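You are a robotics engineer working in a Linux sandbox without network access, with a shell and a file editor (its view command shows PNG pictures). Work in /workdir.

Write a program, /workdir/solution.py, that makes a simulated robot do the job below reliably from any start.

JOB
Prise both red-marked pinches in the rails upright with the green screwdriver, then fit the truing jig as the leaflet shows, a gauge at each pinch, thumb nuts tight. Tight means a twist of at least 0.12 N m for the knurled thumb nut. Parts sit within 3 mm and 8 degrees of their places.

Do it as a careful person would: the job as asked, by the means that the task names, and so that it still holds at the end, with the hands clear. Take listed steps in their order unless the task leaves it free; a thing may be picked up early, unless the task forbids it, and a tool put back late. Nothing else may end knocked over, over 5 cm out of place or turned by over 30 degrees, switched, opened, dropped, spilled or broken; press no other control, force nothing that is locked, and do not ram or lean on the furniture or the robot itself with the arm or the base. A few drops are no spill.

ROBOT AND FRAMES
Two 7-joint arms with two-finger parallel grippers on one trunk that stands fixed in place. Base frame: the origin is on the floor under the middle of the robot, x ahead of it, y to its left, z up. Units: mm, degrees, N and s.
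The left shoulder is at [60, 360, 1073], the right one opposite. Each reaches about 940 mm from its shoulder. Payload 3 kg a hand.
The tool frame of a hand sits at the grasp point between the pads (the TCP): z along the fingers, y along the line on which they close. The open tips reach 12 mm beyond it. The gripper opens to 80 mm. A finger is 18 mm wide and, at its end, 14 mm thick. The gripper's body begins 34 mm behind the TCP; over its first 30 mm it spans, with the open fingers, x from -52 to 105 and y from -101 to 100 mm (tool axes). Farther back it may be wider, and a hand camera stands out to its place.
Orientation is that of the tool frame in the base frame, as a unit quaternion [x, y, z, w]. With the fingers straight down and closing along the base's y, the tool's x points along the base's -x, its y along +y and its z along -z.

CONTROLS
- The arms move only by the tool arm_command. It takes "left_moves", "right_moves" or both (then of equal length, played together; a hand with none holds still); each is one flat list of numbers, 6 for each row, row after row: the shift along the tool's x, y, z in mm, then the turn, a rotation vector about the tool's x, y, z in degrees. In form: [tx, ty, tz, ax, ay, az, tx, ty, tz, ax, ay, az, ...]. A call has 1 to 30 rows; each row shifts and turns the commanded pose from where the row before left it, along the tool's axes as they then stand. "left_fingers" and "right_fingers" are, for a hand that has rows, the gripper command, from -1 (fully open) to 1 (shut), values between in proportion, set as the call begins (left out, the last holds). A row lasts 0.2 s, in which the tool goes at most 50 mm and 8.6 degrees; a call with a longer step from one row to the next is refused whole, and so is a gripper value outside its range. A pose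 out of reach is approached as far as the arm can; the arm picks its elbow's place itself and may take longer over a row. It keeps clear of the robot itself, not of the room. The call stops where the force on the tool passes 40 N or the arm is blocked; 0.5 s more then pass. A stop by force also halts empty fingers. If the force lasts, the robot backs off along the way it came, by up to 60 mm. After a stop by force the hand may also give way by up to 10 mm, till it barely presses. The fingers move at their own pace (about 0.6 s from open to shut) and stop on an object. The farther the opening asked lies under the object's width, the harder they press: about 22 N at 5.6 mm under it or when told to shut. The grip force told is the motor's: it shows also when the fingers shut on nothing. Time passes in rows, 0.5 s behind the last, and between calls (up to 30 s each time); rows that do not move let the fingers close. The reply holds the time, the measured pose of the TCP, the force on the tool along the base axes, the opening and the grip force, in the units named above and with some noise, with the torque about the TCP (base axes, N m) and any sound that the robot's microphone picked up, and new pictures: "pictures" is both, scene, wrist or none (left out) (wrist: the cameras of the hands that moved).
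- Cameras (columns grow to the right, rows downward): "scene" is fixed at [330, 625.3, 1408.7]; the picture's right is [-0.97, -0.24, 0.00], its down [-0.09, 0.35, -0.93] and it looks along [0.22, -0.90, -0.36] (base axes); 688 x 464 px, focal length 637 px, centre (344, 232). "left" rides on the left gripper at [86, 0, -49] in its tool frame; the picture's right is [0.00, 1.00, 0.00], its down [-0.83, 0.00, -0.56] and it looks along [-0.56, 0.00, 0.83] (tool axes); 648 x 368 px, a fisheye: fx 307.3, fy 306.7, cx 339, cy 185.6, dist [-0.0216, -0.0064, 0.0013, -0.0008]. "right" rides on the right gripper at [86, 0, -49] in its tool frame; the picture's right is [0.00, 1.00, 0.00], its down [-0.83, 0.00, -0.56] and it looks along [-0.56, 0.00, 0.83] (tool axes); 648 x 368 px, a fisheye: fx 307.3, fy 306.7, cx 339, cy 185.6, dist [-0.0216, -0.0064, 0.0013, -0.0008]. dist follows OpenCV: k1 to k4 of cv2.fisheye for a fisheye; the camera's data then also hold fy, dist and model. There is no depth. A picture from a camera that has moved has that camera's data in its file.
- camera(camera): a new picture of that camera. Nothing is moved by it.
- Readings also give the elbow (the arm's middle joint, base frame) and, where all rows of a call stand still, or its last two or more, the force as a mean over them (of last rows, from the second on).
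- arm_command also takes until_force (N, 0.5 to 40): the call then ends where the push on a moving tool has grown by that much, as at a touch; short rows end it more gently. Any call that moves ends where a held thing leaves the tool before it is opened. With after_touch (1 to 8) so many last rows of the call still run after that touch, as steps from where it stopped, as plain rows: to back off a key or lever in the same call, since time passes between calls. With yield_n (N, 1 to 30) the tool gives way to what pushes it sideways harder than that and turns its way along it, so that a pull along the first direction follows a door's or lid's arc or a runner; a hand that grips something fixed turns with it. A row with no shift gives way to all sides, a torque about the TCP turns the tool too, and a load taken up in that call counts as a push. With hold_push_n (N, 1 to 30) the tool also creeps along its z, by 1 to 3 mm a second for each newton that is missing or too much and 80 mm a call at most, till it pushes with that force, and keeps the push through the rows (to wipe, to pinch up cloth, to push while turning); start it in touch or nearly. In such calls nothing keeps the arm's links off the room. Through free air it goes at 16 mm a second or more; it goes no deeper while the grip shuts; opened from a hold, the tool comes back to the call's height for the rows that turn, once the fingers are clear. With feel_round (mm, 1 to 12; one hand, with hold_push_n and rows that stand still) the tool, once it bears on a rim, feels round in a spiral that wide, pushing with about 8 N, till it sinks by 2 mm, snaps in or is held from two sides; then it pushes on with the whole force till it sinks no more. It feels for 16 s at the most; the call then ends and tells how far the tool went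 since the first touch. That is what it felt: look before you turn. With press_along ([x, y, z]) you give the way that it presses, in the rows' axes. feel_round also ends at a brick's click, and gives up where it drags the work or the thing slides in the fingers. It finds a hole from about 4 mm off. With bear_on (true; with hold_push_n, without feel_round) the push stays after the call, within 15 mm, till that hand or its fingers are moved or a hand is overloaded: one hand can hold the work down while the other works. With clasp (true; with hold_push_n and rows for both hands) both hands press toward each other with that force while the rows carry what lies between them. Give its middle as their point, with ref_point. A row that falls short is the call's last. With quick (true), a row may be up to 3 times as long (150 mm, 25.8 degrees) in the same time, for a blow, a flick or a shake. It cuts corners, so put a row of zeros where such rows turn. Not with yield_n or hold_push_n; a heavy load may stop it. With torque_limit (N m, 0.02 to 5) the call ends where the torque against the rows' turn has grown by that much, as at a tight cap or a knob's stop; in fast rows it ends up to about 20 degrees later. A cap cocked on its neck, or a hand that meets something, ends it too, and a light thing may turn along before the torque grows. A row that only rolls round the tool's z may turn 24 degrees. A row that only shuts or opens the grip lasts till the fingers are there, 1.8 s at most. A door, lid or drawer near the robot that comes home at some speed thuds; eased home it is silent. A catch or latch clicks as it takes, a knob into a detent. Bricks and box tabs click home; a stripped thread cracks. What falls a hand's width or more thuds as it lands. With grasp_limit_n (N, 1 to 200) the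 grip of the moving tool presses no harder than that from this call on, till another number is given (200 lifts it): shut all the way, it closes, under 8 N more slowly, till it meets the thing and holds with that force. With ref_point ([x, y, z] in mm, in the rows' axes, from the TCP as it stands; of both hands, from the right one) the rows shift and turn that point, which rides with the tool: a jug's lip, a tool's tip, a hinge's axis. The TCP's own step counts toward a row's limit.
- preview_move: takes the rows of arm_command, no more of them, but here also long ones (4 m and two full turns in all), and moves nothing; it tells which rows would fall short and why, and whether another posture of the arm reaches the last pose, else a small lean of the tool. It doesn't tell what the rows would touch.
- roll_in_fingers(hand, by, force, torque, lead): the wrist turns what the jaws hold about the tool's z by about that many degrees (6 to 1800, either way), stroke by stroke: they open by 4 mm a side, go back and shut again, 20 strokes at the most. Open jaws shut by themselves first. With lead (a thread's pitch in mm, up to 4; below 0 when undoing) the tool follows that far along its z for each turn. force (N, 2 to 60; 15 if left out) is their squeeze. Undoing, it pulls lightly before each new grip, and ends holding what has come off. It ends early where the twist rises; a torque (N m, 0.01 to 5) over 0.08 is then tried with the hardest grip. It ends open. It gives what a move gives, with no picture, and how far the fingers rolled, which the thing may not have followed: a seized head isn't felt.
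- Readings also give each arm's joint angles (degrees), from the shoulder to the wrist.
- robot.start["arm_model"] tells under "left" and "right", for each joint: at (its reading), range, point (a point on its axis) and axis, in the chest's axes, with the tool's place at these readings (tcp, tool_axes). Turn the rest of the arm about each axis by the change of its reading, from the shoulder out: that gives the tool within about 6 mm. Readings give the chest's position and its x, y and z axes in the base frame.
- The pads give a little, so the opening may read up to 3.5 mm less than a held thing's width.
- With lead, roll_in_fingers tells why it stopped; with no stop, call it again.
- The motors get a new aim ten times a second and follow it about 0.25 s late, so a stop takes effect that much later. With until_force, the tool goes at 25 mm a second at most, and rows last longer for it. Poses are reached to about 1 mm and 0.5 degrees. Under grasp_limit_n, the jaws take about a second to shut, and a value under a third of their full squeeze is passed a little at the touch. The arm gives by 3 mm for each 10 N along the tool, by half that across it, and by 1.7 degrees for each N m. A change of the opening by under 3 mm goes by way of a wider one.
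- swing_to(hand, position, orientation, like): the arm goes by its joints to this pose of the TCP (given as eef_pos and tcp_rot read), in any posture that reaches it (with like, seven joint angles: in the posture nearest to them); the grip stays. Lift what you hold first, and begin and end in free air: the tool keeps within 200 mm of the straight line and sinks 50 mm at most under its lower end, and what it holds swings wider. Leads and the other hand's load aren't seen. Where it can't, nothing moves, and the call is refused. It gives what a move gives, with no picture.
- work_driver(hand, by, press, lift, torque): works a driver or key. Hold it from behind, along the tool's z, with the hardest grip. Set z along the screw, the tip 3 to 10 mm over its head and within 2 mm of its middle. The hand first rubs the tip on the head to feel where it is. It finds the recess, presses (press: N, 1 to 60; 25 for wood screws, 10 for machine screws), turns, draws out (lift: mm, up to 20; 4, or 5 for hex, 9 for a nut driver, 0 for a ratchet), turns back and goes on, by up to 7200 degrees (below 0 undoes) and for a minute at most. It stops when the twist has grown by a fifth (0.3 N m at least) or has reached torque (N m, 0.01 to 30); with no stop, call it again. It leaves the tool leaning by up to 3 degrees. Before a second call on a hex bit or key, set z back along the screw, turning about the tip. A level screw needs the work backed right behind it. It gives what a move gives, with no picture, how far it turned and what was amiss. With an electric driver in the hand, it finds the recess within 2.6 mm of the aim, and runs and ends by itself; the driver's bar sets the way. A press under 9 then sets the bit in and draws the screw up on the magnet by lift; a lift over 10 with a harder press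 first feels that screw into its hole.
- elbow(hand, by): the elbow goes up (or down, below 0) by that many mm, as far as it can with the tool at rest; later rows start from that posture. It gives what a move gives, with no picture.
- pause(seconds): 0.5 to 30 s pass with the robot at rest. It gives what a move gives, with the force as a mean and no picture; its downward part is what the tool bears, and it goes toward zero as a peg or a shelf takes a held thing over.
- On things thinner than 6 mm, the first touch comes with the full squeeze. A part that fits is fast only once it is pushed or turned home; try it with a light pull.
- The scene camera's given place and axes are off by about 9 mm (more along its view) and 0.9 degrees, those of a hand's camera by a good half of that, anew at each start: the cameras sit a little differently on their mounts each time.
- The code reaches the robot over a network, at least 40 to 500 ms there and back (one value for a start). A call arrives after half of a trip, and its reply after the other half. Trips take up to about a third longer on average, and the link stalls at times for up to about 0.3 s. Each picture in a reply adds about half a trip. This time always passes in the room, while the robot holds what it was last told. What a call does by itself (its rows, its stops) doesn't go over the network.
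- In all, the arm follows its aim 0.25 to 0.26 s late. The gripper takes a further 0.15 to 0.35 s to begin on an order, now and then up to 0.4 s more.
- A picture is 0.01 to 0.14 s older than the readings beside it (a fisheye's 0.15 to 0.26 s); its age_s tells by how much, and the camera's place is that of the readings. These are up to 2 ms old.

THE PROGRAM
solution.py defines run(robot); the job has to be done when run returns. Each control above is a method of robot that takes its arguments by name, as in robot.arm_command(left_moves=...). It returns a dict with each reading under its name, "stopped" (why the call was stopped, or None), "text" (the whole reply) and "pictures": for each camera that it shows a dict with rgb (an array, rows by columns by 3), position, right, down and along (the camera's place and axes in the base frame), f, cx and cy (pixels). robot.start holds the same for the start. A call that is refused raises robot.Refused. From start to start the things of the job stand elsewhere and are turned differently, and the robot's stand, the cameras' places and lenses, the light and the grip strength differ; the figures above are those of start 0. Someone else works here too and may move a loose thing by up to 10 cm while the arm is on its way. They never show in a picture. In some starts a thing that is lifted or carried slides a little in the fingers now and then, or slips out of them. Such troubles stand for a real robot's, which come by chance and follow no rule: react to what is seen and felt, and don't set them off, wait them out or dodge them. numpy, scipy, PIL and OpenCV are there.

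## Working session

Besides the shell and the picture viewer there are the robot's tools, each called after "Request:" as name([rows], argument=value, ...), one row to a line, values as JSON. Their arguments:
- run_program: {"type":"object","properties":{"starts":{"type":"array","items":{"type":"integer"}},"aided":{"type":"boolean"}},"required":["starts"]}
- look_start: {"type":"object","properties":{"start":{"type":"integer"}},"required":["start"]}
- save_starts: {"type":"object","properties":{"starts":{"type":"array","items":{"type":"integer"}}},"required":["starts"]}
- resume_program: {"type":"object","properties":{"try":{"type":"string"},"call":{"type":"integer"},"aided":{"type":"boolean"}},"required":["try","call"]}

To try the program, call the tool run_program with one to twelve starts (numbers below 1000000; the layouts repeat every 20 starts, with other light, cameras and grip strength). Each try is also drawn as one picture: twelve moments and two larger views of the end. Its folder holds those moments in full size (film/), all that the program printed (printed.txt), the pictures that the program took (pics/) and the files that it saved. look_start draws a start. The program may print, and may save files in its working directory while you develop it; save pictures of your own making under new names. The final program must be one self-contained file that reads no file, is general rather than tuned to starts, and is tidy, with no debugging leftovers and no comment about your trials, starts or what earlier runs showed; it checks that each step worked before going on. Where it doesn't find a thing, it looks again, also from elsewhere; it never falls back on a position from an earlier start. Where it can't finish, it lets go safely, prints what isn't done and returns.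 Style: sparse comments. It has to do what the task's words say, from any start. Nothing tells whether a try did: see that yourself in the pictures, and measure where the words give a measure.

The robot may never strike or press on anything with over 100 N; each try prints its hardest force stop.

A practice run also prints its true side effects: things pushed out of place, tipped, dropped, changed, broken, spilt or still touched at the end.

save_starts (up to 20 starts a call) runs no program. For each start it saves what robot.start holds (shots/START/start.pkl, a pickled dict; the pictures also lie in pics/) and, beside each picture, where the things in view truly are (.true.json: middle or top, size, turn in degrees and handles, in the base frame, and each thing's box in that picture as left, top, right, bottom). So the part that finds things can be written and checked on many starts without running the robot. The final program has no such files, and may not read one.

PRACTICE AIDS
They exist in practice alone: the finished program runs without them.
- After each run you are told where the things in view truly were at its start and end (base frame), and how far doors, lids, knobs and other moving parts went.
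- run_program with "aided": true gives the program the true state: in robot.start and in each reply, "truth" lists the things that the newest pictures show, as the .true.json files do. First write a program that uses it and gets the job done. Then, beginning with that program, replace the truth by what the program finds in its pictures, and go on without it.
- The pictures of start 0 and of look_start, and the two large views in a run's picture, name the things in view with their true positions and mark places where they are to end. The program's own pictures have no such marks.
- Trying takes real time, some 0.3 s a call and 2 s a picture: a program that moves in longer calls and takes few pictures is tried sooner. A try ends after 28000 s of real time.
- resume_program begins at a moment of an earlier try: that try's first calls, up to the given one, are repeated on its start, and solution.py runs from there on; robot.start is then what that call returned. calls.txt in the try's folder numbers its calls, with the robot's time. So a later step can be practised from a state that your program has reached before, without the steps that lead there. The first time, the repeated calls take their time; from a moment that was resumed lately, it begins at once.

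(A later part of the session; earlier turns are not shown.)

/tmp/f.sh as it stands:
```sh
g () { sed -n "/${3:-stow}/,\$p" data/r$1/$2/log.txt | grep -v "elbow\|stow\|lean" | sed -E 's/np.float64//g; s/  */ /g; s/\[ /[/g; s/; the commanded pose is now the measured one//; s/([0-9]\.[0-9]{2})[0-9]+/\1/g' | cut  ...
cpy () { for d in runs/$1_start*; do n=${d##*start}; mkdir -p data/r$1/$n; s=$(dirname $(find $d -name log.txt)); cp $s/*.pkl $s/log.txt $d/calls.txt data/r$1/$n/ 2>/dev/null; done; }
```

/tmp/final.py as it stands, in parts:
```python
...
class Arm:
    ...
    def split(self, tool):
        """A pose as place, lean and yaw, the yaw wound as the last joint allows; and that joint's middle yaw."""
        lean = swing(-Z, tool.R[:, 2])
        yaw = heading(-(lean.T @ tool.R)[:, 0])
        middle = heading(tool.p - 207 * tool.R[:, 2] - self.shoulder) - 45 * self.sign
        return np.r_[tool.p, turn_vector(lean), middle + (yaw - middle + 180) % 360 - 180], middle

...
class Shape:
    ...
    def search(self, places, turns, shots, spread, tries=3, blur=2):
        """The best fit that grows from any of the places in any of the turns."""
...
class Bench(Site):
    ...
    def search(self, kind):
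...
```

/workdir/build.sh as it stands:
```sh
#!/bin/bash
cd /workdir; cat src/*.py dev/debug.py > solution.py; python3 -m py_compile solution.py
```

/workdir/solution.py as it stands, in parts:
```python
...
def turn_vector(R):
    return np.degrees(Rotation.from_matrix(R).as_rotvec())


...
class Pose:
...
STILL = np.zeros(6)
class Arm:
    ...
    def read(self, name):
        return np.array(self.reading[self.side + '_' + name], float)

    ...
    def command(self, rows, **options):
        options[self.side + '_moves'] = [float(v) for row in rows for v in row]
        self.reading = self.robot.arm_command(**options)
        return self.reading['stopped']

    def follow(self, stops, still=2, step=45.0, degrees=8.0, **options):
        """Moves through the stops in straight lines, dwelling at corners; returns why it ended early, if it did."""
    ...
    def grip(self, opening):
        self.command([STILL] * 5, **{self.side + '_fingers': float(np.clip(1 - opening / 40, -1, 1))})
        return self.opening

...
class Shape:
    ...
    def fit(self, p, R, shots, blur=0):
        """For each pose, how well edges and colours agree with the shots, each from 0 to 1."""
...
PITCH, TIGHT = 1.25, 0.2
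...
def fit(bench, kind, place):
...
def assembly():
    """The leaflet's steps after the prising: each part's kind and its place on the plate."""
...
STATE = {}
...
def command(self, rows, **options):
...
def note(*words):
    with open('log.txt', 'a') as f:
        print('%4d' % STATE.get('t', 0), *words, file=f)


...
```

```bash
cd /workdir; cat > dev/hook_nut.py <<'E'


def tasks(bench):
    yield 'finding the things', bench.survey
    for kind, place in assembly()[2:]:
        yield 'fitting a ' + kind.name, lambda kind=kind, place=place: fit(bench, kind, bench.plate @ place)


def tighten(arm):
    robot, side = arm.robot, arm.side
    T = lambda: arm.read('wrist_torque')[2]

    def truth():
        r = robot.camera(camera=side)
        nuts = [t for t in r.get('truth') or [] if 'nut' in t['name'] and np.linalg.norm((t['centre'] - arm.tool.p)[:2]) < 12]
        return [(t['centre'][2], t['yaw']) for t in nuts]

    start = arm.tool
    yaw = lambda: round(turn_vector(start.R.T @ arm.tool.R)[2], 1)
    STATE['nut'] = STATE.get('nut', 0) + 1
    note('NUT', truth())
    for k in range(5):
        tool = arm.tool
        arm.reading = robot.roll_in_fingers(hand=side, by=1800, lead=PITCH, torque=0.05 if STATE['nut'] == 1 else TIGHT, force=22)
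        stopped = arm.reading['stopped']
        note('NUT roll', stopped, arm.reading.get('fingers rolled'), arm.reading.get('strokes'), arm.tool.p - tool.p, arm.tool.p - start.p, truth())
        arm.follow([Pose([*tool.p[:2], arm.tool.p[2]], tool.R)])
        if stopped:
            break
    for stroke in range(2):
        tool = arm.tool
        arm.grip(0)
        note('NUT gripped', T(), arm.opening, arm.read('finger_force'), truth())
        for k in range(16):
            arm.command([np.r_[0, 0, 0, 0, 0, 1]] * 3)
            t = [T()]
            for _ in range(3):
                arm.command([STILL]); t.append(T())
            note('NUT', yaw(), t, round(np.mean(t), 3), arm.opening, arm.read('contact_force'), truth() if k % 2 else '')
        arm.grip(34)
        note('NUT opened', truth())
        arm.follow([tool])
    return True
E
./build.sh; cat dev/hook_nut.py >> solution.py; python3 -m py_compile solution.py
```

```text
(no output)
```

Request:
run_program(starts=[124,122,138], aided=true)

```text
start 124: the program ran to its end; ended at 1681 s after 1284 calls; force stops 1, the hardest at 40 N; side effects: none; picture: runs/028_start124/film.png
truly, at the start (base frame, mm): groove gauge middle [564.0, -209.0, 979.0], turned -89.0 degrees; groove gauge middle [565.0, -279.0, 979.0], turned -89.0 degrees; spacer middle [580.0, -322.0, 964.0], turned 75.0 degrees; spacer middle [667.0, -292.0, 964.0], turned -103.0 degrees; ball roller middle [426.0, 125.0, 965.0], turned -116.0 degrees; ball roller middle [448.0, -14.0, 965.0], turned 51.0 degrees; spacer middle [475.0, -96.0, 964.0], turned -54.0 degrees; spacer middle [415.0, -117.0, 964.0], turned 116.0 degrees; roller bridge middle [463.0, 219.0, 964.0], turned 161.0 degrees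; knurled thumb nut middle [566.0, -135.0, 979.0], turned -166.0 degrees; knurled thumb nut middle [525.0, -280.0, 986.0], turned -89.0 degrees; green flat screwdriver middle [570.0, 225.0, 1070.0], turned 47.0 degrees; near pinched rail middle [538.0, 85.0, 982.0], turned to 18.0 degrees (shut -2.0, open 24.0); jig parts board middle [503.0, -245.0, 972.0], turned -89.0 degrees; far pinched rail middle [542.0, -85.0, 982.0], turned to 18.0 degrees (shut -2.0, open 24.0); jig leaflet middle [732.0, -29.0, 1093.0], turned -91.0 degrees
truly, at the end (base frame, mm): groove gauge middle [564.0, -209.0, 979.0], turned -89.0 degrees; groove gauge middle [565.0, -279.0, 979.0], turned -89.0 degrees; spacer middle [563.0, 0.0, 995.0], turned 136.0 degrees; spacer middle [517.0, 0.0, 995.0], turned -146.0 degrees; ball roller middle [563.0, 0.0, 985.0], turned -132.0 degrees; ball roller middle [517.0, 0.0, 985.0], turned 81.0 degrees; spacer middle [517.0, 0.0, 976.0], turned -69.0 degrees; roller bridge middle [539.0, 0.0, 1004.0], turned 90.0 degrees; knurled thumb nut middle [566.0, -135.0, 979.0], turned -166.0 degrees; knurled thumb nut middle [525.0, -280.0, 986.0], turned -89.0 degrees; green flat screwdriver middle [570.0, 225.0, 1070.0], turned 47.0 degrees; jig parts board middle [503.0, -245.0, 972.0], turned -89.0 degrees
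truly, parts that move: near pinched rail turns from -2 (shut) to 24 (open) degrees: 18 at the start, 18 to 18 on the way, 18 at the end; far pinched rail turns from -2 (shut) to 24 (open) degrees: 18 at the start, 18 to 18 on the way, 18 at the end; top tool cabinet drawer slides from 0 (shut) to 375 (open) mm: 0 at the start, 0 to 0 on the way, 0 at the end; vice jaw slides from 0 (shut) to 80 (open) mm: 0 at the start, 0 to 0 on the way, 0 at the end; second tool cabinet drawer slides from 0 (shut) to 375 (open) mm: 0 at the start, 0 to 0 on the way, 0 at the end; bottom right small parts cabinet drawer slides from 0 (shut) to 125 (open) mm: 0 at the start, 0 to 0 on the way, 0 at the end; third tool cabinet drawer slides from 0 (shut) to 375 (open) mm: 0 at the start, 0 to 0 on the way, 0 at the end; vice screw bar turns from 0 (shut) to 200 (open) degrees: 0 at the start, 0 to 0 on the way, 0 at the end
Trouble with fitting a bridge: a bridge was not found.
Trouble with fitting a bridge: a bridge was not found.
Trouble with fitting a bridge: a bridge was not found.
Not done: fitting a bridge, fitting a thumb nut, fitting a thumb nut.

start 122: the program ran to its end; ended at 1875 s after 922 calls; force stops 0; side effects: none; picture: runs/028_start122/film.png
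truly, at the start (base frame, mm): groove gauge middle [617.0, -326.0, 979.0], turned -89.0 degrees; groove gauge middle [690.0, -422.0, 973.0], turned -43.0 degrees; spacer middle [509.0, -164.0, 964.0], turned 108.0 degrees; spacer middle [654.0, -128.0, 964.0], turned 114.0 degrees; ball roller middle [621.0, -30.0, 977.0], turned -61.0 degrees; ball roller middle [502.0, -66.0, 965.0], turned 26.0 degrees; spacer middle [461.0, -226.0, 964.0], turned -110.0 degrees; spacer middle [598.0, -439.0, 964.0], turned -25.0 degrees; roller bridge middle [507.0, 29.0, 964.0], turned -121.0 degrees; knurled thumb nut middle [562.0, -357.0, 986.0], turned 34.0 degrees; knurled thumb nut middle [578.0, -397.0, 986.0], turned -89.0 degrees; green flat screwdriver middle [620.0, 125.0, 1070.0], turned 47.0 degrees; near pinched rail middle [588.0, -15.0, 982.0], turned to 18.0 degrees (shut -2.0, open 24.0); jig parts board middle [556.0, -362.0, 972.0], turned -89.0 degrees; far pinched rail middle [592.0, -185.0, 982.0], turned to 18.0 degrees (shut -2.0, open 24.0); jig leaflet middle [784.0, -132.0, 1093.0], turned -91.0 degrees
truly, at the end (base frame, mm): groove gauge middle [617.0, -326.0, 979.0], turned -89.0 degrees; groove gauge middle [690.0, -422.0, 973.0], turned -43.0 degrees; spacer middle [567.0, -100.0, 976.0], turned 37.0 degrees; spacer middle [613.0, -100.0, 976.0], turned 113.0 degrees; ball roller middle [613.0, -100.0, 985.0], turned -46.0 degrees; ball roller middle [567.0, -100.0, 985.0], turned 43.0 degrees; spacer middle [567.0, -100.0, 995.0], turned -111.0 degrees; spacer middle [613.0, -100.0, 995.0], turned 36.0 degrees; roller bridge middle [590.0, -100.0, 1004.0], turned -90.0 degrees; knurled thumb nut middle [567.0, -100.0, 1016.0], turned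 66.0 degrees; knurled thumb nut middle [613.0, -100.0, 1016.0], turned -51.0 degrees; vice jaw middle [358.0, 500.0, 970.0], slid to 0.0 (shut 0.0, open 80.0); jig parts board middle [556.0, -362.0, 972.0], turned -89.0 degrees; green flat screwdriver middle [620.0, 125.0, 1070.0], turned 47.0 degrees
truly, parts that move: near pinched rail turns from -2 (shut) to 24 (open) degrees: 18 at the start, 18 to 18 on the way, 18 at the end; far pinched rail turns from -2 (shut) to 24 (open) degrees: 18 at the start, 18 to 18 on the way, 18 at the end; top tool cabinet drawer slides from 0 (shut) to 375 (open) mm: 0 at the start, 0 to 0 on the way, 0 at the end; vice jaw slides from 0 (shut) to 80 (open) mm: 0 at the start, 0 to 0 on the way, 0 at the end; vice screw bar turns from 0 (shut) to 200 (open) degrees: 0 at the start, 0 to 0 on the way, 0 at the end; second tool cabinet drawer slides from 0 (shut) to 375 (open) mm: 0 at the start, 0 to 0 on the way, 0 at the end; bottom right small parts cabinet drawer slides from 0 (shut) to 125 (open) mm: 0 at the start, 0 to 0 on the way, 0 at the end; third tool cabinet drawer slides from 0 (shut) to 375 (open) mm: 0 at the start, 0 to 0 on the way, 0 at the end
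Done: both pinches are upright and the jig is fitted.

start 138: the program ran to its end; ended at 1826 s after 1066 calls; force stops 0; side effects: none; picture: runs/028_start138/film.png
truly, at the start (base frame, mm): groove gauge middle [496.0, -194.0, 973.0], turned 70.0 degrees; groove gauge middle [524.0, -379.0, 973.0], turned -22.0 degrees; spacer middle [580.0, -328.0, 964.0], turned 25.0 degrees; spacer middle [410.0, -111.0, 976.0], turned 26.0 degrees; ball roller middle [356.0, 68.0, 965.0], turned -116.0 degrees; ball roller middle [440.0, -384.0, 965.0], turned -59.0 degrees; spacer middle [527.0, -284.0, 969.0], turned -93.0 degrees; spacer middle [321.0, -187.0, 964.0], turned 50.0 degrees; roller bridge middle [388.0, 216.0, 964.0], turned 27.0 degrees; knurled thumb nut middle [399.0, -298.0, 986.0], turned -168.0 degrees; knurled thumb nut middle [440.0, -323.0, 986.0], turned -90.0 degrees; green flat screwdriver middle [470.0, 175.0, 1070.0], turned 47.0 degrees; jig leaflet middle [635.0, -70.0, 1093.0], turned -90.0 degrees; near pinched rail middle [438.0, 35.0, 982.0], turned to 18.0 degrees (shut -2.0, open 24.0); jig parts board middle [418.0, -288.0, 972.0], turned -90.0 degrees; far pinched rail middle [442.0, -135.0, 982.0], turned to 18.0 degrees (shut -2.0, open 24.0)
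truly, at the end (base frame, mm): groove gauge middle [496.0, -194.0, 973.0], turned 70.0 degrees; groove gauge middle [524.0, -379.0, 973.0], turned -22.0 degrees; spacer middle [463.0, -50.0, 995.0], turned 9.0 degrees; ball roller middle [417.0, -50.0, 985.0], turned -77.0 degrees; ball roller middle [463.0, -50.0, 985.0], turned 31.0 degrees; spacer middle [417.0, -50.0, 995.0], turned 82.0 degrees; roller bridge middle [439.0, -50.0, 1004.0], turned 89.0 degrees; knurled thumb nut middle [417.0, -50.0, 1016.0], turned -166.0 degrees; knurled thumb nut middle [463.0, -50.0, 1016.0], turned -130.0 degrees; green flat screwdriver middle [470.0, 175.0, 1070.0], turned 47.0 degrees; jig parts board middle [418.0, -288.0, 972.0], turned -90.0 degrees; far pinched rail middle [442.0, -135.0, 982.0], turned to 18.0 degrees (shut -2.0, open 24.0)
truly, parts that move: near pinched rail turns from -2 (shut) to 24 (open) degrees: 18 at the start, 18 to 18 on the way, 18 at the end; far pinched rail turns from -2 (shut) to 24 (open) degrees: 18 at the start, 18 to 18 on the way, 18 at the end; top tool cabinet drawer slides from 0 (shut) to 375 (open) mm: 0 at the start, 0 to 0 on the way, 0 at the end; second tool cabinet drawer slides from 0 (shut) to 375 (open) mm: 0 at the start, 0 to 0 on the way, 0 at the end; vice jaw slides from 0 (shut) to 80 (open) mm: 0 at the start, 0 to 0 on the way, 0 at the end; bottom right small parts cabinet drawer slides from 0 (shut) to 125 (open) mm: 0 at the start, 0 to 0 on the way, 0 at the end; third tool cabinet drawer slides from 0 (shut) to 375 (open) mm: 0 at the start, 0 to 0 on the way, 0 at the end; vice screw bar turns from 0 (shut) to 200 (open) degrees: 0 at the start, 0 to 0 on the way, 0 at the end
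Done: both pinches are upright and the jig is fitted.
```

```bash
cd /workdir; . /tmp/f.sh; cpy 028; g 028 122 NUT 170 | grep NUT | cut -c5-; 
```

```text
 NUT [(1024.0, 66.0)]
 NUT roll None 353.0 12 [0.1 0.2 -0.6] [0.1 0.2 -0.6] [(1023.0, 77.0)]
 NUT roll the twist at the wrist rose to the torque asked for 323.0 11 [0.4 0.2 -0.8] [-0.2 0.4 -1.6] [(1021.0, 113.0)]
 NUT gripped -0.02 21.2 21.2 [(1021.0, 113.0)]
 NUT 3.2 [0.01, 0.0, 0.03, 0.03] 0.01 21.2 [0.9 2.8 0.5] 
 NUT 6.0 [-0.01, 0.01, 0.01, -0.01] 0.0 21.2 [-1.3 -0.3 0.4] [(1021.0, 107.0)]
 NUT 9.3 [-0.02, 0.03, 0.04, 0.03] 0.02 21.2 [0.4 2.4 -1. ] 
 NUT 12.0 [0.02, 0.03, 0.06, 0.01] 0.03 21.2 [-0.3 4. -1.2] [(1021.0, 101.0)]
 NUT 15.0 [0.03, 0.02, 0.0, 0.0] 0.01 21.2 [0.1 1. -0.1] 
 NUT 18.0 [0.02, 0.0, 0.01, 0.04] 0.01 21.2 [-0.9 0.2 -3.3] [(1021.0, 95.0)]
 NUT 21.3 [0.02, 0.02, 0.03, 0.01] 0.02 21.2 [-0.1 -0.2 -0.7] 
 NUT 24.0 [0.01, 0.03, 0.04, 0.03] 0.02 21.2 [-0.4 3.3 -0.2] [(1021.0, 89.0)]
 NUT 27.1 [0.04, 0.01, -0.01, 0.06] 0.02 21.2 [-0.5 2.5 -1.2] 
 NUT 30.1 [0.0, 0.03, 0.0, 0.05] 0.02 21.2 [-0.5 2.1 0. ] [(1021.0, 82.0)]
 NUT 33.1 [-0.01, 0.02, 0.02, -0.01] 0.00 21.2 [-0.9 2.7 0.6] 
 NUT 36.3 [0.04, 0.01, 0.02, 0.0] 0.01 21.2 [2.7 5.1 -0.6] [(1021.0, 76.0)]
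 NUT 39.1 [-0.01, 0.01, 0.01, -0.01] 0.0 21.2 [0. 2.8 0.5] 
 NUT 42.1 [0.03, 0.03, 0.04, 0.0] 0.02 21.2 [2.7 4.6 -0.4] [(1021.0, 71.0)]
 NUT 45.0 [0.05, 0.02, 0.02, 0.03] 0.03 21.2 [3. 4.8 -1.4] 
 NUT 47.9 [0.03, 0.03, 0.02, 0.03] 0.02 21.2 [2.3 4.5 0.2] [(1021.0, 64.0)]
 NUT opened [(1021.0, 64.0)]
 NUT gripped -0.01 21.1 21.6 [(1021.0, 66.0)]
 NUT 3.1 [0.04, 0.01, 0.0, 0.05] 0.02 21.1 [3.3 6.2 0.9] 
 NUT 6.2 [-0.01, 0.01, -0.03, 0.02] -0.00 21.1 [2.8 4.8 0. ] [(1021.0, 60.0)]
 NUT 9.1 [0.02, 0.03, -0.02, -0.03] 0.0 21.1 [2. 4.9 0.8] 
 NUT 12.2 [0.01, 0.02, -0.04, 0.05] 0.01 21.0 [3.6 5.5 0.1] [(1021.0, 55.0)]
 NUT 15.3 [0.03, 0.04, 0.01, 0.01] 0.02 21.0 [2.6 5.5 0.1] 
 NUT 18.4 [0.03, -0.01, 0.0, 0.0] 0.00 21.0 [3.5 5.3 -0.6] [(1021.0, 50.0)]
 NUT 21.2 [0.0, 0.0, 0.02, -0.01] 0.00 21.0 [4.3 5.2 -0.4] 
 NUT 24.0 [-0.01, 0.04, -0.02, 0.02] 0.00 20.9 [4.2 7.7 0.3] [(1021.0, 47.0)]
 NUT 27.1 [-0.04, 0.03, 0.0, -0.01] -0.00 20.9 [3. 4.7 1.5] 
 NUT 30.1 [0.02, 0.0, 0.01, -0.02] 0.00 20.9 [4.2 6.3 0.4] [(1021.0, 42.0)]
 NUT 33.2 [0.01, -0.04, -0.03, -0.01] -0.01 20.9 [7.7 7.1 0. ] 
 NUT 36.2 [0.05, 0.03, 0.01, -0.01] 0.02 20.9 [5.3 6.3 -0.7] [(1021.0, 37.0)]
 NUT 39.1 [0.01, 0.01, -0.01, 0.02] 0.00 20.9 [6.4 6.8 -0.1] 
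 NUT 42.2 [0.01, 0.01, 0.0, 0.02] 0.01 20.9 [3.1 5.1 1.1] [(1021.0, 31.0)]
 NUT 45.1 [0.03, 0.04, 0.0, 0.04] 0.02 20.9 [3.4 5.1 0.1] 
 NUT 48.1 [0.03, 0.05, 0.05, 0.0] 0.03 20.9 [3.3 7.8 -0.3] [(1021.0, 26.0)]
 NUT opened [(1021.0, 26.0)]
 NUT [(1024.0, 80.0)]
 NUT roll None 1150.0 7 [-0.6 -0.1 -2.9] [-0.6 -0.1 -2.9] [(1020.0, 5.0)]
 NUT roll None 1147.0 8 [-0.8 -0.1 -3.4] [-1.2 0. -6.5] [(1016.0, 66.0)]
 NUT roll the twist at the wrist rose to the torque asked for 3.0 2 [0.1 -0.6 0. ] [-1.4 0.1 -6.8] [(1016.0, 66.0)]
 NUT gripped -0.04 21.0 21.0 [(1016.0, 66.0)]
 NUT 3.0 [0.06, 0.02, 0.04, 0.06] 0.04 20.9 [0.4 -3.2 0.5] 
 NUT 6.3 [0.05, 0.01, 0.0, -0.06] 0.0 20.6 [-1. -2.4 0.5] [(1016.0, 66.0)]
 NUT 8.9 [0.08, 0.13, 0.09, 0.1] 0.1 20.6 [3.7 -4.7 -0.2] 
 NUT 11.7 [0.2, 0.15, 0.16, 0.15] 0.16 20.6 [-0.4 -3.4 0. ] [(1016.0, 66.0)]
 NUT 14.7 [0.16, 0.19, 0.18, 0.14] 0.16 21.1 [0. -4.1 0.3] 
 NUT 18.0 [0.12, 0.15, 0.15, 0.13] 0.13 21.3 [0. -3. 0.] [(1016.0, 66.0)]
 NUT 20.8 [0.17, 0.14, 0.11, 0.12] 0.13 21.4 [-0.9 -2.8 -0.1] 
 NUT 23.9 [0.11, 0.09, 0.09, 0.1] 0.09 21.4 [-0.7 -2.9 -0.7] [(1016.0, 66.0)]
 NUT 27.2 [0.08, 0.05, 0.06, 0.05] 0.06 21.4 [0.8 -0.3 0.2] 
 NUT 29.9 [0.07, 0.01, 0.04, -0.01] 0.02 21.1 [1. -1.1 0.2] [(1016.0, 66.0)]
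 NUT 33.2 [0.0, 0.0, 0.01, -0.02] -0.00 21.0 [0.3 0.1 0. ] 
 NUT 35.9 [0.04, 0.02, -0.02, -0.04] -0.0 20.9 [0.6 0.7 0.3] [(1016.0, 66.0)]
 NUT 38.8 [0.14, 0.11, 0.11, 0.08] 0.11 20.9 [0.7 -0.3 -0.4] 
 NUT 42.0 [0.22, 0.18, 0.1, 0.07] 0.14 20.9 [-0.3 0.6 0.7] [(1016.0, 66.0)]
 NUT 44.7 [0.19, 0.15, 0.13, 0.2] 0.16 21.2 [0.5 2.2 0.3] 
 NUT 47.8 [0.13, 0.15, 0.15, 0.13] 0.14 21.3 [3.4 2.3 0. ] [(1016.0, 66.0)]
 NUT opened [(1016.0, 66.0)]
 NUT gripped 0.01 21.3 21.3 [(1016.0, 66.0)]
 NUT 3.3 [0.0, -0.01, -0.05, -0.05] -0.02 21.0 [2.7 0.7 -0.3] 
 NUT 6.3 [0.01, -0.03, -0.06, -0.05] -0.03 20.7 [1.4 -3. -0.7] [(1016.0, 66.0)]
 NUT 8.8 [0.16, 0.14, 0.13, 0.12] 0.13 20.7 [1. -3.2 -0.2] 
 NUT 11.9 [0.21, 0.18, 0.17, 0.13] 0.17 20.7 [0.3 -2.9 0.8] [(1016.0, 66.0)]
 NUT 14.8 [0.19, 0.13, 0.21, 0.16] 0.17 21.1 [-0.5 -2.5 0.2] 
 NUT 17.8 [0.13, 0.16, 0.14, 0.13] 0.14 21.2 [-0.7 -0.3 0.2] [(1016.0, 66.0)]
 NUT 21.2 [0.09, 0.11, 0.04, 0.03] 0.06 21.4 [-3.1 -0.8 0.5] 
 NUT 23.9 [0.07, 0.09, 0.06, 0.1] 0.08 21.4 [-0.4 0.2 -0.5] [(1016.0, 66.0)]
 NUT 26.8 [0.08, 0.03, 0.04, 0.04] 0.04 21.4 [1.2 -0.5 0.3] 
 NUT 29.9 [0.06, 0.07, 0.06, 0.08] 0.06 21.2 [0.6 0.2 -0.9] [(1016.0, 66.0)]
 NUT 33.3 [0.01, 0.02, -0.01, 0.02] 0.01 20.8 [-1.3 -0.6 -0.1] 
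 NUT 36.0 [0.02, -0.01, 0.07, 0.0] 0.02 20.8 [0.1 -1.3 -0.5] [(1016.0, 66.0)]
 NUT 38.8 [0.12, 0.13, 0.07, 0.11] 0.10 20.8 [0.2 0.3 -1.1] 
 NUT 41.7 [0.25, 0.22, 0.15, 0.19] 0.20 20.8 [0.5 1. 0.2] [(1016.0, 66.0)]
 NUT 45.1 [0.17, 0.14, 0.19, 0.13] 0.15 21.3 [0.5 0. 0.2] 
 NUT 48.2 [0.14, 0.13, 0.14, 0.15] 0.14 21.2 [-0.5 -0.5 2.7] [(1016.0, 66.0)]
 NUT opened [(1016.0, 66.0)]
 NUT [(1024.0, -30.0)]
 NUT roll None 1140.0 7 [1.6 -1. -2.7] [1.6 -1. -2.7] [(1020.0, -91.0)]
 NUT roll the twist at the wrist rose to the torque asked for 1015.0 8 [1.7 -1. -2.7] [1.4 -1.2 -5.1] [(1016.0, -51.0)]
 NUT gripped 0.01 21.5 21.5 [(1016.0, -51.0)]
 NUT 3.1 [0.13, 0.12, 0.09, 0.06] 0.1 21.5 [0. -0.5 0.2] 
 NUT 6.5 [0.1, 0.07, 0.08, 0.09] 0.08 21.5 [-0.3 0.3 -0.8] [(1016.0, -51.0)]
 NUT 9.4 [0.03, 0.07, 0.03, 0.05] 0.04 21.5 [0.3 -1. -0.2] 
 NUT 12.3 [-0.01, 0.02, 0.03, -0.02] 0.00 21.4 [-0.2 0.5 0. ] [(1016.0, -51.0)]
 NUT 15.7 [0.01, -0.04, -0.06, -0.05] -0.03 21.2 [0.2 0.4 -0.2] 
 NUT 18.6 [-0.02, -0.05, -0.07, -0.06] -0.05 20.8 [-1. 0.9 -0.2] [(1016.0, -51.0)]
 NUT 21.4 [0.16, 0.09, 0.11, 0.12] 0.12 20.8 [3.5 0.6 -1.2] 
 NUT 24.1 [0.22, 0.21, 0.21, 0.18] 0.20 20.8 [0.2 2.6 0.2] [(1016.0, -51.0)]
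 NUT 27.3 [0.11, 0.17, 0.16, 0.13] 0.14 21.2 [0.8 3.3 -0.9] 
 NUT 30.4 [0.16, 0.16, 0.15, 0.14] 0.15 21.3 [2.5 5.3 -0.8] [(1016.0, -51.0)]
 NUT 33.3 [0.09, 0.13, 0.09, 0.09] 0.1 21.4 [2.7 2.6 -0.9] 
 NUT 36.2 [0.13, 0.11, 0.08, 0.09] 0.10 21.4 [3.7 3.2 -0.2] [(1016.0, -51.0)]
 NUT 39.4 [0.08, 0.12, 0.08, 0.1] 0.09 21.5 [3.8 3.1 -2.3] 
 NUT 42.2 [0.06, 0.03, 0.05, 0.04] 0.04 21.4 [3.2 6.1 -0.5] [(1016.0, -51.0)]
 NUT 45.3 [0.03, 0.01, 0.05, 0.01] 0.02 21.2 [1.9 3.4 0.1] 
 NUT 48.6 [-0.03, -0.08, -0.07, -0.05] -0.05 21.0 [3.2 3.3 0.6] [(1016.0, -51.0)]
 NUT opened [(1016.0, -51.0)]
 NUT gripped 0.0 21.7 21.1 [(1016.0, -51.0)]
 NUT 3.1 [0.1, 0.08, 0.11, 0.11] 0.1 21.4 [0.5 2.7 -0.3] 
 NUT 6.3 [0.12, 0.14, 0.1, 0.09] 0.11 21.4 [0.5 3. 0.2] [(1016.0, -51.0)]
 NUT 9.2 [0.06, 0.08, 0.04, 0.07] 0.06 21.4 [3.7 7.3 0.2] 
 NUT 12.4 [0.07, 0.06, 0.07, 0.01] 0.05 21.3 [2.4 5. 0.1] [(1016.0, -51.0)]
 NUT 15.1 [0.05, 0.03, 0.03, 0.03] 0.03 21.1 [3.8 7.1 0.7] 
 NUT 18.4 [0.02, -0.04, -0.06, -0.07] -0.03 21.1 [3.3 6. -0.3] [(1016.0, -51.0)]
 NUT 20.7 [0.17, 0.14, 0.19, 0.17] 0.16 21.1 [0.5 5.1 -0.3] 
 NUT 23.9 [0.27, 0.19, 0.19, 0.17] 0.20 21.1 [1.8 6.5 0. ] [(1016.0, -51.0)]
 NUT 26.8 [0.2, 0.21, 0.21, 0.22] 0.21 21.0 [4.8 8.6 0. ] 
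 NUT 30.1 [0.15, 0.12, 0.19, 0.14] 0.15 21.5 [3.3 6.6 0.3] [(1016.0, -51.0)]
 NUT 33.0 [0.13, 0.14, 0.11, 0.07] 0.11 21.8 [6.9 9.1 0.4] 
 NUT 36.3 [0.15, 0.12, 0.09, 0.05] 0.10 21.8 [6.2 10.2 -0.2] [(1016.0, -51.0)]
 NUT 39.1 [0.08, 0.08, 0.05, 0.07] 0.07 21.2 [5.2 7.9 0.3] 
 NUT 42.0 [0.09, 0.05, -0.01, -0.02] 0.02 21.2 [5.5 8.1 -0.2] [(1016.0, -51.0)]
 NUT 45.5 [0.02, 0.01, 0.0, -0.02] 0.00 21.4 [9.1 8. 0.3] 
 NUT 48.4 [0.04, 0.0, 0.01, -0.03] 0.00 21.0 [7.2 8.5 0.3] [(1016.0, -51.0)]
 NUT opened [(1016.0, -51.0)]
```

```bash
cd /workdir; . /tmp/f.sh; g 028 124 "inspect bridge" 220 | head -70; ls data/r028/124
```

```text
 459 inspect bridge left [-76.8 219.4 -7.5] 0 0.74 TRUE[0. -0.5 -0.3] t0
 459 grasp left 7.8 [0. 0. 0. -19.6] [0. 0. 9.5] 80 False
 468 hover 0.83 [0.3 -0.3 0. ]
 478 picked 0.3 71.7 [-0.7 -0. 9.8]
 486 set down [-97.7 75.7 -7.4] 0 0 [-0.1 -0.3 0.1]
 496 inspect bridge left [-97.6 76.3 -7.5] 0 0.79 TRUE[0.8 -0.4 -0.3] t0
 496 grasp left 0.4 [0. 0. 0. -90.2] [0. 0. 9.5] 36.0 True
 501 hover 0.81 [0.3 -0.5 0. ]
 512 picked 0.3 23.8 [0.6 -0. 9.3]
 516 load 0.43 [2.3 -0. 0. ] TRUE[-1.1 -0.2 0.8] t0
 516 no route right [-93. -52.9 170.9] [21.3 -36.2 0. 30.5] 0 [-9.9 -46.9 2.9 125.1 2.2 101.8 -7.9]
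 516 no route right [-93. -52.9 170.9] [21.3 -36.2 0. 30.5] 0 [-9.9 -46.9 2.9 125.1 2.2 101.8 -7.9]
 516 load* 1 0.57 [1.5 -0.2 0.9] 0.3 TRUE[0.4 -0.3 -0.1] t0 
 527 down 0.3 of 20.0 [0.2 -0. ]
 536 sits bridge 0.2 [-0.6 -0.1 1.6] 1.6 TRUE[-0.1 -0. -0.9] t0
 556 inspect bridge right [-0.7 -0.3 32.2] 2 0.36 TRUE[-0. 0.2 0. ] t0
 556 forget 
 567 search bridge 3 [] 
 606 search bridge 10 [] 
 619 sits bridge 0.35 [-0.7 -0.2 0.9] 1.2 TRUE[-0.1 0.1 -0.2] t0
 715 relocate board 0.65 [-37.3 -245.6 -12. ] 0.9
 715 search bridge 27 [] 
 825 relocate board 0.62 [-37.2 -245.3 -12. ] 0.9
 825 search bridge 27 [] 
 959 relocate board 0.62 [-37.1 -245.6 -12. ] 0.9
 959 search bridge 36 [] 
 959 Traceback (most recent call last):
 File "solution.py", line 2242, in run
 to_do[0][1]()
 ~~~~~~~~~~~^^
 File "solution.py", line 2340, in <lambda>
 yield 'fitting a ' + kind.name, lambda kind=kind, place=place: fit(bench, kind, bench.plate @ place)
 ~~~^^^^^^^^^^^^^^^^^^^^^^^^^^^^^^^^^^
 File "solution.py", line 1888, in fit
 bench.search(kind)
 ~~~~~~~~~~~~^^^^^^
 File "solution.py", line 1392, in search
 raise Trouble('a %s was not found' % kind.name)
<run_path>.Trouble: a bridge was not found

1072 relocate board 0.64 [-37.4 -245.6 -12. ] 1.0
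1072 search bridge 27 [] 
1179 relocate board 0.61 [-37.3 -245.4 -12. ] 0.9
1179 search bridge 27 [] 
1306 relocate board 0.6 [-37. -245.4 -12. ] 1.0
1306 search bridge 36 [] 
1306 Traceback (most recent call last):
 File "solution.py", line 2242, in run
 to_do[0][1]()
 ~~~~~~~~~~~^^
 File "solution.py", line 2340, in <lambda>
 yield 'fitting a ' + kind.name, lambda kind=kind, place=place: fit(bench, kind, bench.plate @ place)
 ~~~^^^^^^^^^^^^^^^^^^^^^^^^^^^^^^^^^^
 File "solution.py", line 1888, in fit
 bench.search(kind)
 ~~~~~~~~~~~~^^^^^^
 File "solution.py", line 1392, in search
 raise Trouble('a %s was not found' % kind.name)
<run_path>.Trouble: a bridge was not found

1422 relocate board 0.63 [-37.3 -245.6 -12. ] 0.9
1422 search bridge 27 [] 
1527 relocate board 0.62 [-37.2 -245.4 -12. ] 0.9
1527 search bridge 27 [] 
1660 relocate board 0.57 [-37.1 -245.6 -12. ] 1.0
1660 search bridge 36 [] 
1660 Traceback (most recent call last):
 File "solution.py", line 2242, in run
 to_do[0][1]()
 ~~~~~~~~~~~^^
calls.txt
forget002.pkl
load001.pkl
log.txt
search003.pkl
search004.pkl
search005.pkl
search006.pkl
search007.pkl
search008.pkl
search009.pkl
search010.pkl
search011.pkl
search012.pkl
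search013.pkl
```

```bash
cd /workdir; sed -n 60,200p src/g_things.py; python3 - <<'E'
import glob,re,collections,numpy as np
S=collections.defaultdict(list); F=[]
for f in sorted(glob.glob('data/r0*/*/log.txt')):
    run=int(f.split('/')[1][1:4]) if f.split('/')[1][1:4].isdigit() else 0
    if run<19: continue
    for l in open(f):
        m=re.search(r'sits (gauge|spacer|roller|bridge|thumb nut) (-?[\d.]+) \[([^\]]*)\] ([\d.]+)',l)
        if m:
            d=np.array(m[3].split(),float)
            S[m[1]].append((float(m[2]),np.linalg.norm(d),float(m[4]),f[5:-8]))
        m=re.search(r'twist \S+ \S+ ([\d.]+)',l)
        if m: F.append((float(m[1]),f))
for k,v in S.items():
    good=[x for x in v if x[1]<2.5 and x[2]<7]; bad=[x for x in v if not(x[1]<2.5 and x[2]<7)]
    print(k,len(good),np.round(np.percentile([x[0] for x in good],[0,2,10,50,90]),2),'d',np.round(np.percentile([x[1] for x in good],[50,90,100]),1),'tilt',np.round(np.percentile([x[2] for x in good],[50,90,100]),1))
    print('   low',[(x[0],x[3]) for x in sorted(good)[:6]])
    print('   bad',[(x[0],round(x[1],1),x[2],x[3]) for x in bad])
print(sorted({(round(a),b[5:-8]) for a,b in F})[:12])
E
```

```text
    front = np.cross(rise, Y)
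    shape.line(leaflet_sheet([2.0], steps(-205, 205, 15)), Y, Z, Z)
    shape.line(leaflet_sheet(steps(10, 150, 15), [-210, 210]), rise, front, front)
    shape.face('white', leaflet_sheet([6.0], steps(-200, 200, 20)), front)
    shape.face('white', leaflet_sheet(steps(10, 130, 20), [-205, 205]), front)
    shape.face('white', leaflet_sheet([0.0], steps(-200, 200, 20)) - 12 * X, Z, -1)
    shape.face('white', leaflet_sheet(steps(0, 40, 8), [-225, 225]), Z, -1)
    return shape


def stand_shape():
    """The stand with the screwdriver in it; the origin is on the mat."""
    shape = Shape()
    shape.box(POST * [-1, -1, 0] + 6 * Z, POST, 10, 'wood', -Z)
    shape.line(np.vstack([grid([30], steps(-25, 25, 10), [6]), grid([-30], steps(-25, 25, 10), [6])]), Y, Z, Z)
    shape.line(np.vstack([grid(steps(-25, 25, 10), [30], [6]), grid(steps(-25, 25, 10), [-30], [6])]), X, Z, Z)
    out = spokes(8) @ turn(Z, 22.5)
    for z in steps(148, 198, 8):
        shape.line(out * 15 + Z * z, Z, out @ turn(Z, 22.5), out @ turn(Z, -22.5), True)
    for z in (118, 138, 163, 188, 203):
        shape.face('green', spokes(8) * 10 + Z * z, spokes(8))
    return shape


def handle_shape():
    """The screwdriver's outline, however it is rolled; the origin is the middle of its handle."""
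    shape, out = Shape('green'), spokes(16)
    for z in steps(12, 202, 7):
        radius = np.interp(z, [99, 100, 107, 120, 140, 195, 205], [3.5, 9, 12.5, 10.5, 14.5, 14.5, 10])
        shape.line(out * radius + Z * (z - HANDLE_MIDDLE), Z, out @ turn(Z, 11.25), out @ turn(Z, -11.25), True)
    shape.circle(10, DRIVER_LENGTH - HANDLE_MIDDLE, 1, 16, outer=True)
    for z in steps(105, 201, 12):
        shape.face('green', spokes(8) * 9 + Z * (z - HANDLE_MIDDLE), spokes(8))
    return shape


class Kind:
    """A kind of part. Its frame lies in the middle of what the fingers grip, with z up when it is fitted."""

    def __init__(self, name, count, half, colour, least, hole=0.0, bevel=0.0):
        self.name, self.count, self.half, self.least = name, count, np.array(half, float), least
        self.round, self.boxes = half[0] == half[1], np.array([[-self.half, self.half]])
        self.shape = Shape(colour if colour in ('brass', 'red') else None, colour == 'black')
        x, _, z = half
        if self.round:
            self.shape.drum(x, -z, z, 24, colour, bevel)
            for up in (-1, 1):
                self.shape.circle(hole, z * up, up, 16)
            self.cloud = drum_points(x, -z, z)
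        else:
            self.cloud = box_points(-self.half, self.half, 2.5)
        self.body = self.cloud

    def paint_ends(self, colour, radius):
        for up in (-1, 1):
            self.shape.face(colour, spokes(12) * radius + Z * up * self.half[2], Z * up)


def make_kinds():
    spacer = Kind('spacer', 4, (10, 10, 4), 'black', 0.27, 6.0, 0.25)
    spacer.paint_ends('black', 8.1)

    nut = Kind('thumb nut', 2, (11, 11, 7.5), 'brass', 0.05, 4.5, 0.6)
    nut.paint_ends('brass', 7.7)

    roller = Kind('roller', 2, (17.5, 17.5, 5.5), 'steel', 0.2, 6.0)
    roller.paint_ends('red', 11.8)
    roller.paint_ends('red', 12.2)
    for radius, up in itertools.product((9.0, 14.0), (-1, 1)):
        roller.shape.circle(radius, 5.5 * up, up, 20)

    gauge = Kind('gauge', 2, (20, 8, 7), 'brass', 0.17)
    gauge.shape.box([-19.7, -7.7, -6.3], [19.7, 7.7, 7.1], 4, 'brass')
    tongue = Shape()
    tongue.box([-19.7, -2.8, -19.7], [19.7, 2.8, -7], 4, 'brass', Z)
    for rows in (tongue.lines[:, 6:9], tongue.lines[:, 9:12], tongue.faces['brass'][:, 3:6]):
        rows[:, 2] -= 0.8 * np.abs(rows[:, 1])
    gauge.shape.lines = np.vstack([gauge.shape.lines, tongue.lines])
    gauge.shape.face('brass', tongue.faces['brass'][:, :3], tongue.faces['brass'][:, 3:6])
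    gauge.boxes = np.vstack([gauge.boxes, [([-20, -3, -20], [20, 3, -7])]])
    gauge.cloud = np.vstack([box_points(*box, 2.5) for box in gauge.boxes])

    bridge = Kind('bridge', 1, (36, 12, 4.5), 'red', 0.4)
    for up, side in itertools.product((-1, 1), (-1, 1)):
        bridge.shape.line(grid(steps(-27, 27, 4), [12 * side], [4.5 * up]), X, Z * up, Y * side)
        bridge.shape.line(grid([36 * side], [-3, 0, 3], [4.5 * up]), Y, Z * up, X * side)
        bridge.shape.circle(4.4, 4.5 * up, up, 12, (23 * side, 0))
        bridge.shape.face('red', grid([-32, -14, -5, 5, 14, 32], [6 * side], [4.5 * up]), Z * up)
        bridge.shape.face('red', grid(up * np.array([6, 18]), [12 * side], [0]), Y * side)
    return spacer, roller, nut, gauge, bridge


def make_driver():
    """The screwdriver's frame lies at its tip, with z up the shaft and x across the blade."""
    driver = Kind('screwdriver', 1, (15, 15, DRIVER_LENGTH / 2), 'green', 0.3)
    driver.boxes = np.array([([-4, -4, 0], [4, 4, SHAFT_LENGTH]), ([-14, -14, SHAFT_LENGTH], [14, 14, DRIVER_LENGTH])])
    driver.cloud = np.vstack([box_points(*box, 3) for box in driver.boxes])
    driver.shape, out = Shape(), spokes(24)
    for z in steps(32, SHAFT_LENGTH - 5, 5):
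        driver.shape.line(out * 3.5 + Z * z, Z, out @ turn(Z, 7.5), out @ turn(Z, -7.5), True)
    for x, y in grid([-1, 1], [-1, 1]):
        z = steps(1, 25, 2)
        edge = np.c_[np.full(len(z), 4 * x), y * (0.4 + z / 9), z]
        driver.shape.line(edge, unit(edge[1] - edge[0]), X * x, Y * y, True)
    driver.shape.line(grid([-2.5, 0, 2.5], [0], [0]), X, Y, -Y)
    return driver


KINDS = SPACER, ROLLER, NUT, GAUGE, BRIDGE = make_kinds()
DRIVER, HANDLE = make_driver(), handle_shape()
FLIP = Pose([0, 0, 0], turn(X, 180))


class Part:
    """A part; if it is sided, its upper side is known, and its z points there."""

    def __init__(self, kind, pose, score=0.0):
        self.kind, self.pose, self.score = kind, pose, score
        self.sided, self.fitted, self.threaded, self.askew = kind is GAUGE, False, False, False
        self.steady = self.misses = self.width = 0

    @property
    def up(self):
        return self.pose.R[:, 2] * (1 if self.sided or self.pose.R[2, 2] >= 0 else -1)

    @property
    def margin(self):
        return self.score - self.kind.least

    def points(self):
        return self.pose(self.kind.cloud)
gauge 110 [0.22 0.25 0.33 0.48 0.6 ] d [0.8 1.5 2.2] tilt [2.  2.7 3.8]
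   low [(0.22, 'r019/69'), (0.24, 'r019/60'), (0.25, 'r023/108'), (0.27, 'r019/72'), (0.27, 'r024/109'), (0.28, 'r026/120')]
   bad [(0.35, np.float64(3.7), 1.2, 'r019/78'), (0.34, np.float64(2.7), 1.9, 'r019/78'), (0.48, np.float64(4.4), 2.4, 'r023/93'), (0.39, np.float64(3.9), 1.5, 'r024/115'), (0.35, np.float64(2.5), 2.6, 'r026/122'), (0.37, np.float64(3.5), 2.7, 'r026/122'), (0.44, np.float64(2.9), 1.8, 'r026/122')]
spacer 140 [-0.14 -0.07  0.28  0.33  0.38] d [0.6 1.  2. ] tilt [2.  3.8 6.1]
   low [(-0.14, 'r023/86'), (-0.11, 'r023/86'), (-0.08, 'r023/93'), (-0.07, 'r023/92'), (-0.05, 'r023/108'), (-0.03, 'r023/92')]
   bad [(-0.01, np.float64(32.6), 5.9, 'r023/108'), (-0.05, np.float64(25.6), 7.4, 'r023/108'), (-0.03, np.float64(28.7), 2.5, 'r023/86'), (0.01, np.float64(35.7), 10.3, 'r023/86'), (-0.0, np.float64(34.6), 2.0, 'r023/90'), (-0.0, np.float64(41.5), 3.1, 'r023/90'), (-0.06, np.float64(1.2), 7.8, 'r023/90'), (0.07, np.float64(42.5), 1.0, 'r023/90'), (0.02, np.float64(32.3), 8.2, 'r023/92'), (0.01, np.float64(34.5), 7.3, 'r023/92'), (-0.04, np.float64(32.9), 3.9, 'r023/93'), (0.01, np.float64(2.8), 10.4, 'r023/93'), (0.0, np.float64(42.2), 1.7, 'r023/93')]
roller 67 [0.34 0.35 0.36 0.39 0.43] d [0.5 0.9 1.2] tilt [0.7 1.5 2.3]
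   low [(0.34, 'r019/66'), (0.35, 'r019/78'), (0.35, 'r028/122'), (0.35, 'r019/71'), (0.36, 'r019/66'), (0.36, 'r026/126')]
   bad [(-0.46, np.float64(40.2), 10.4, 'r023/108'), (-0.43, np.float64(38.3), 6.9, 'r023/108'), (-0.41, np.float64(7.2), 1.6, 'r023/86'), (-0.4, np.float64(11.0), 3.6, 'r023/86'), (-0.4, np.float64(16.3), 6.5, 'r023/90'), (-0.46, np.float64(8.5), 8.7, 'r023/90'), (-0.38, np.float64(11.0), 8.8, 'r023/92'), (-0.41, np.float64(9.5), 7.7, 'r023/92'), (-0.39, np.float64(8.5), 6.0, 'r023/93'), (-0.37, np.float64(10.9), 2.5, 'r023/93')]
bridge 32 [0.2  0.24 0.28 0.36 0.42] d [1.1 1.7 2.1] tilt [1.4 3.1 4.6]
   low [(0.2, 'r028/124'), (0.26, 'r024/115'), (0.27, 'r026/124'), (0.28, 'r026/128'), (0.29, 'r028/122'), (0.29, 'r026/122')]
   bad [(-0.23, np.float64(15.5), 10.3, 'r023/108'), (-0.27, np.float64(13.0), 5.8, 'r023/86'), (-0.28, np.float64(11.7), 5.4, 'r023/90'), (-0.26, np.float64(16.4), 6.2, 'r023/92'), (-0.29, np.float64(12.6), 5.4, 'r023/93')]
thumb nut 59 [0.18 0.24 0.3  0.36 0.42] d [0.8 1.2 1.6] tilt [2.6 3.5 4.4]
   low [(0.18, 'r023/92'), (0.24, 'r023/92'), (0.25, 'r019/66'), (0.26, 'r019/71'), (0.3, 'r024/114'), (0.3, 'r026/128')]
   bad [(-0.41, np.float64(34.5), 8.1, 'r023/108'), (-0.52, np.float64(45.3), 1.4, 'r023/108'), (-0.37, np.float64(32.6), 7.6, 'r023/86'), (-0.44, np.float64(35.5), 2.4, 'r023/86'), (-0.4, np.float64(38.5), 4.5, 'r023/90'), (-0.41, np.float64(37.2), 1.6, 'r023/90'), (-0.48, np.float64(42.1), 4.8, 'r023/92'), (-0.45, np.float64(5.0), 2.9, 'r023/92'), (-0.34, np.float64(12.0), 10.4, 'r023/93'), (-0.3, np.float64(11.3), 6.2, 'r023/93'), (-0.36, np.float64(39.1), 2.7, 'r024/100'), (0.46, np.float64(4.7), 2.0, 'r026/124'), (0.45, np.float64(5.8), 3.3, 'r028/122'), (0.4, np.float64(8.3), 3.4, 'r028/138')]
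[(21, 'r026/122'), (22, 'r019/69'), (22, 'r026/124'), (22, 'r026/147'), (23, 'r019/69'), (23, 'r026/124'), (23, 'r026/147'), (24, 'r026/123'), (24, 'r026/147'), (28, 'r026/126'), (29, 'r019/67'), (29, 'r026/126')]
```

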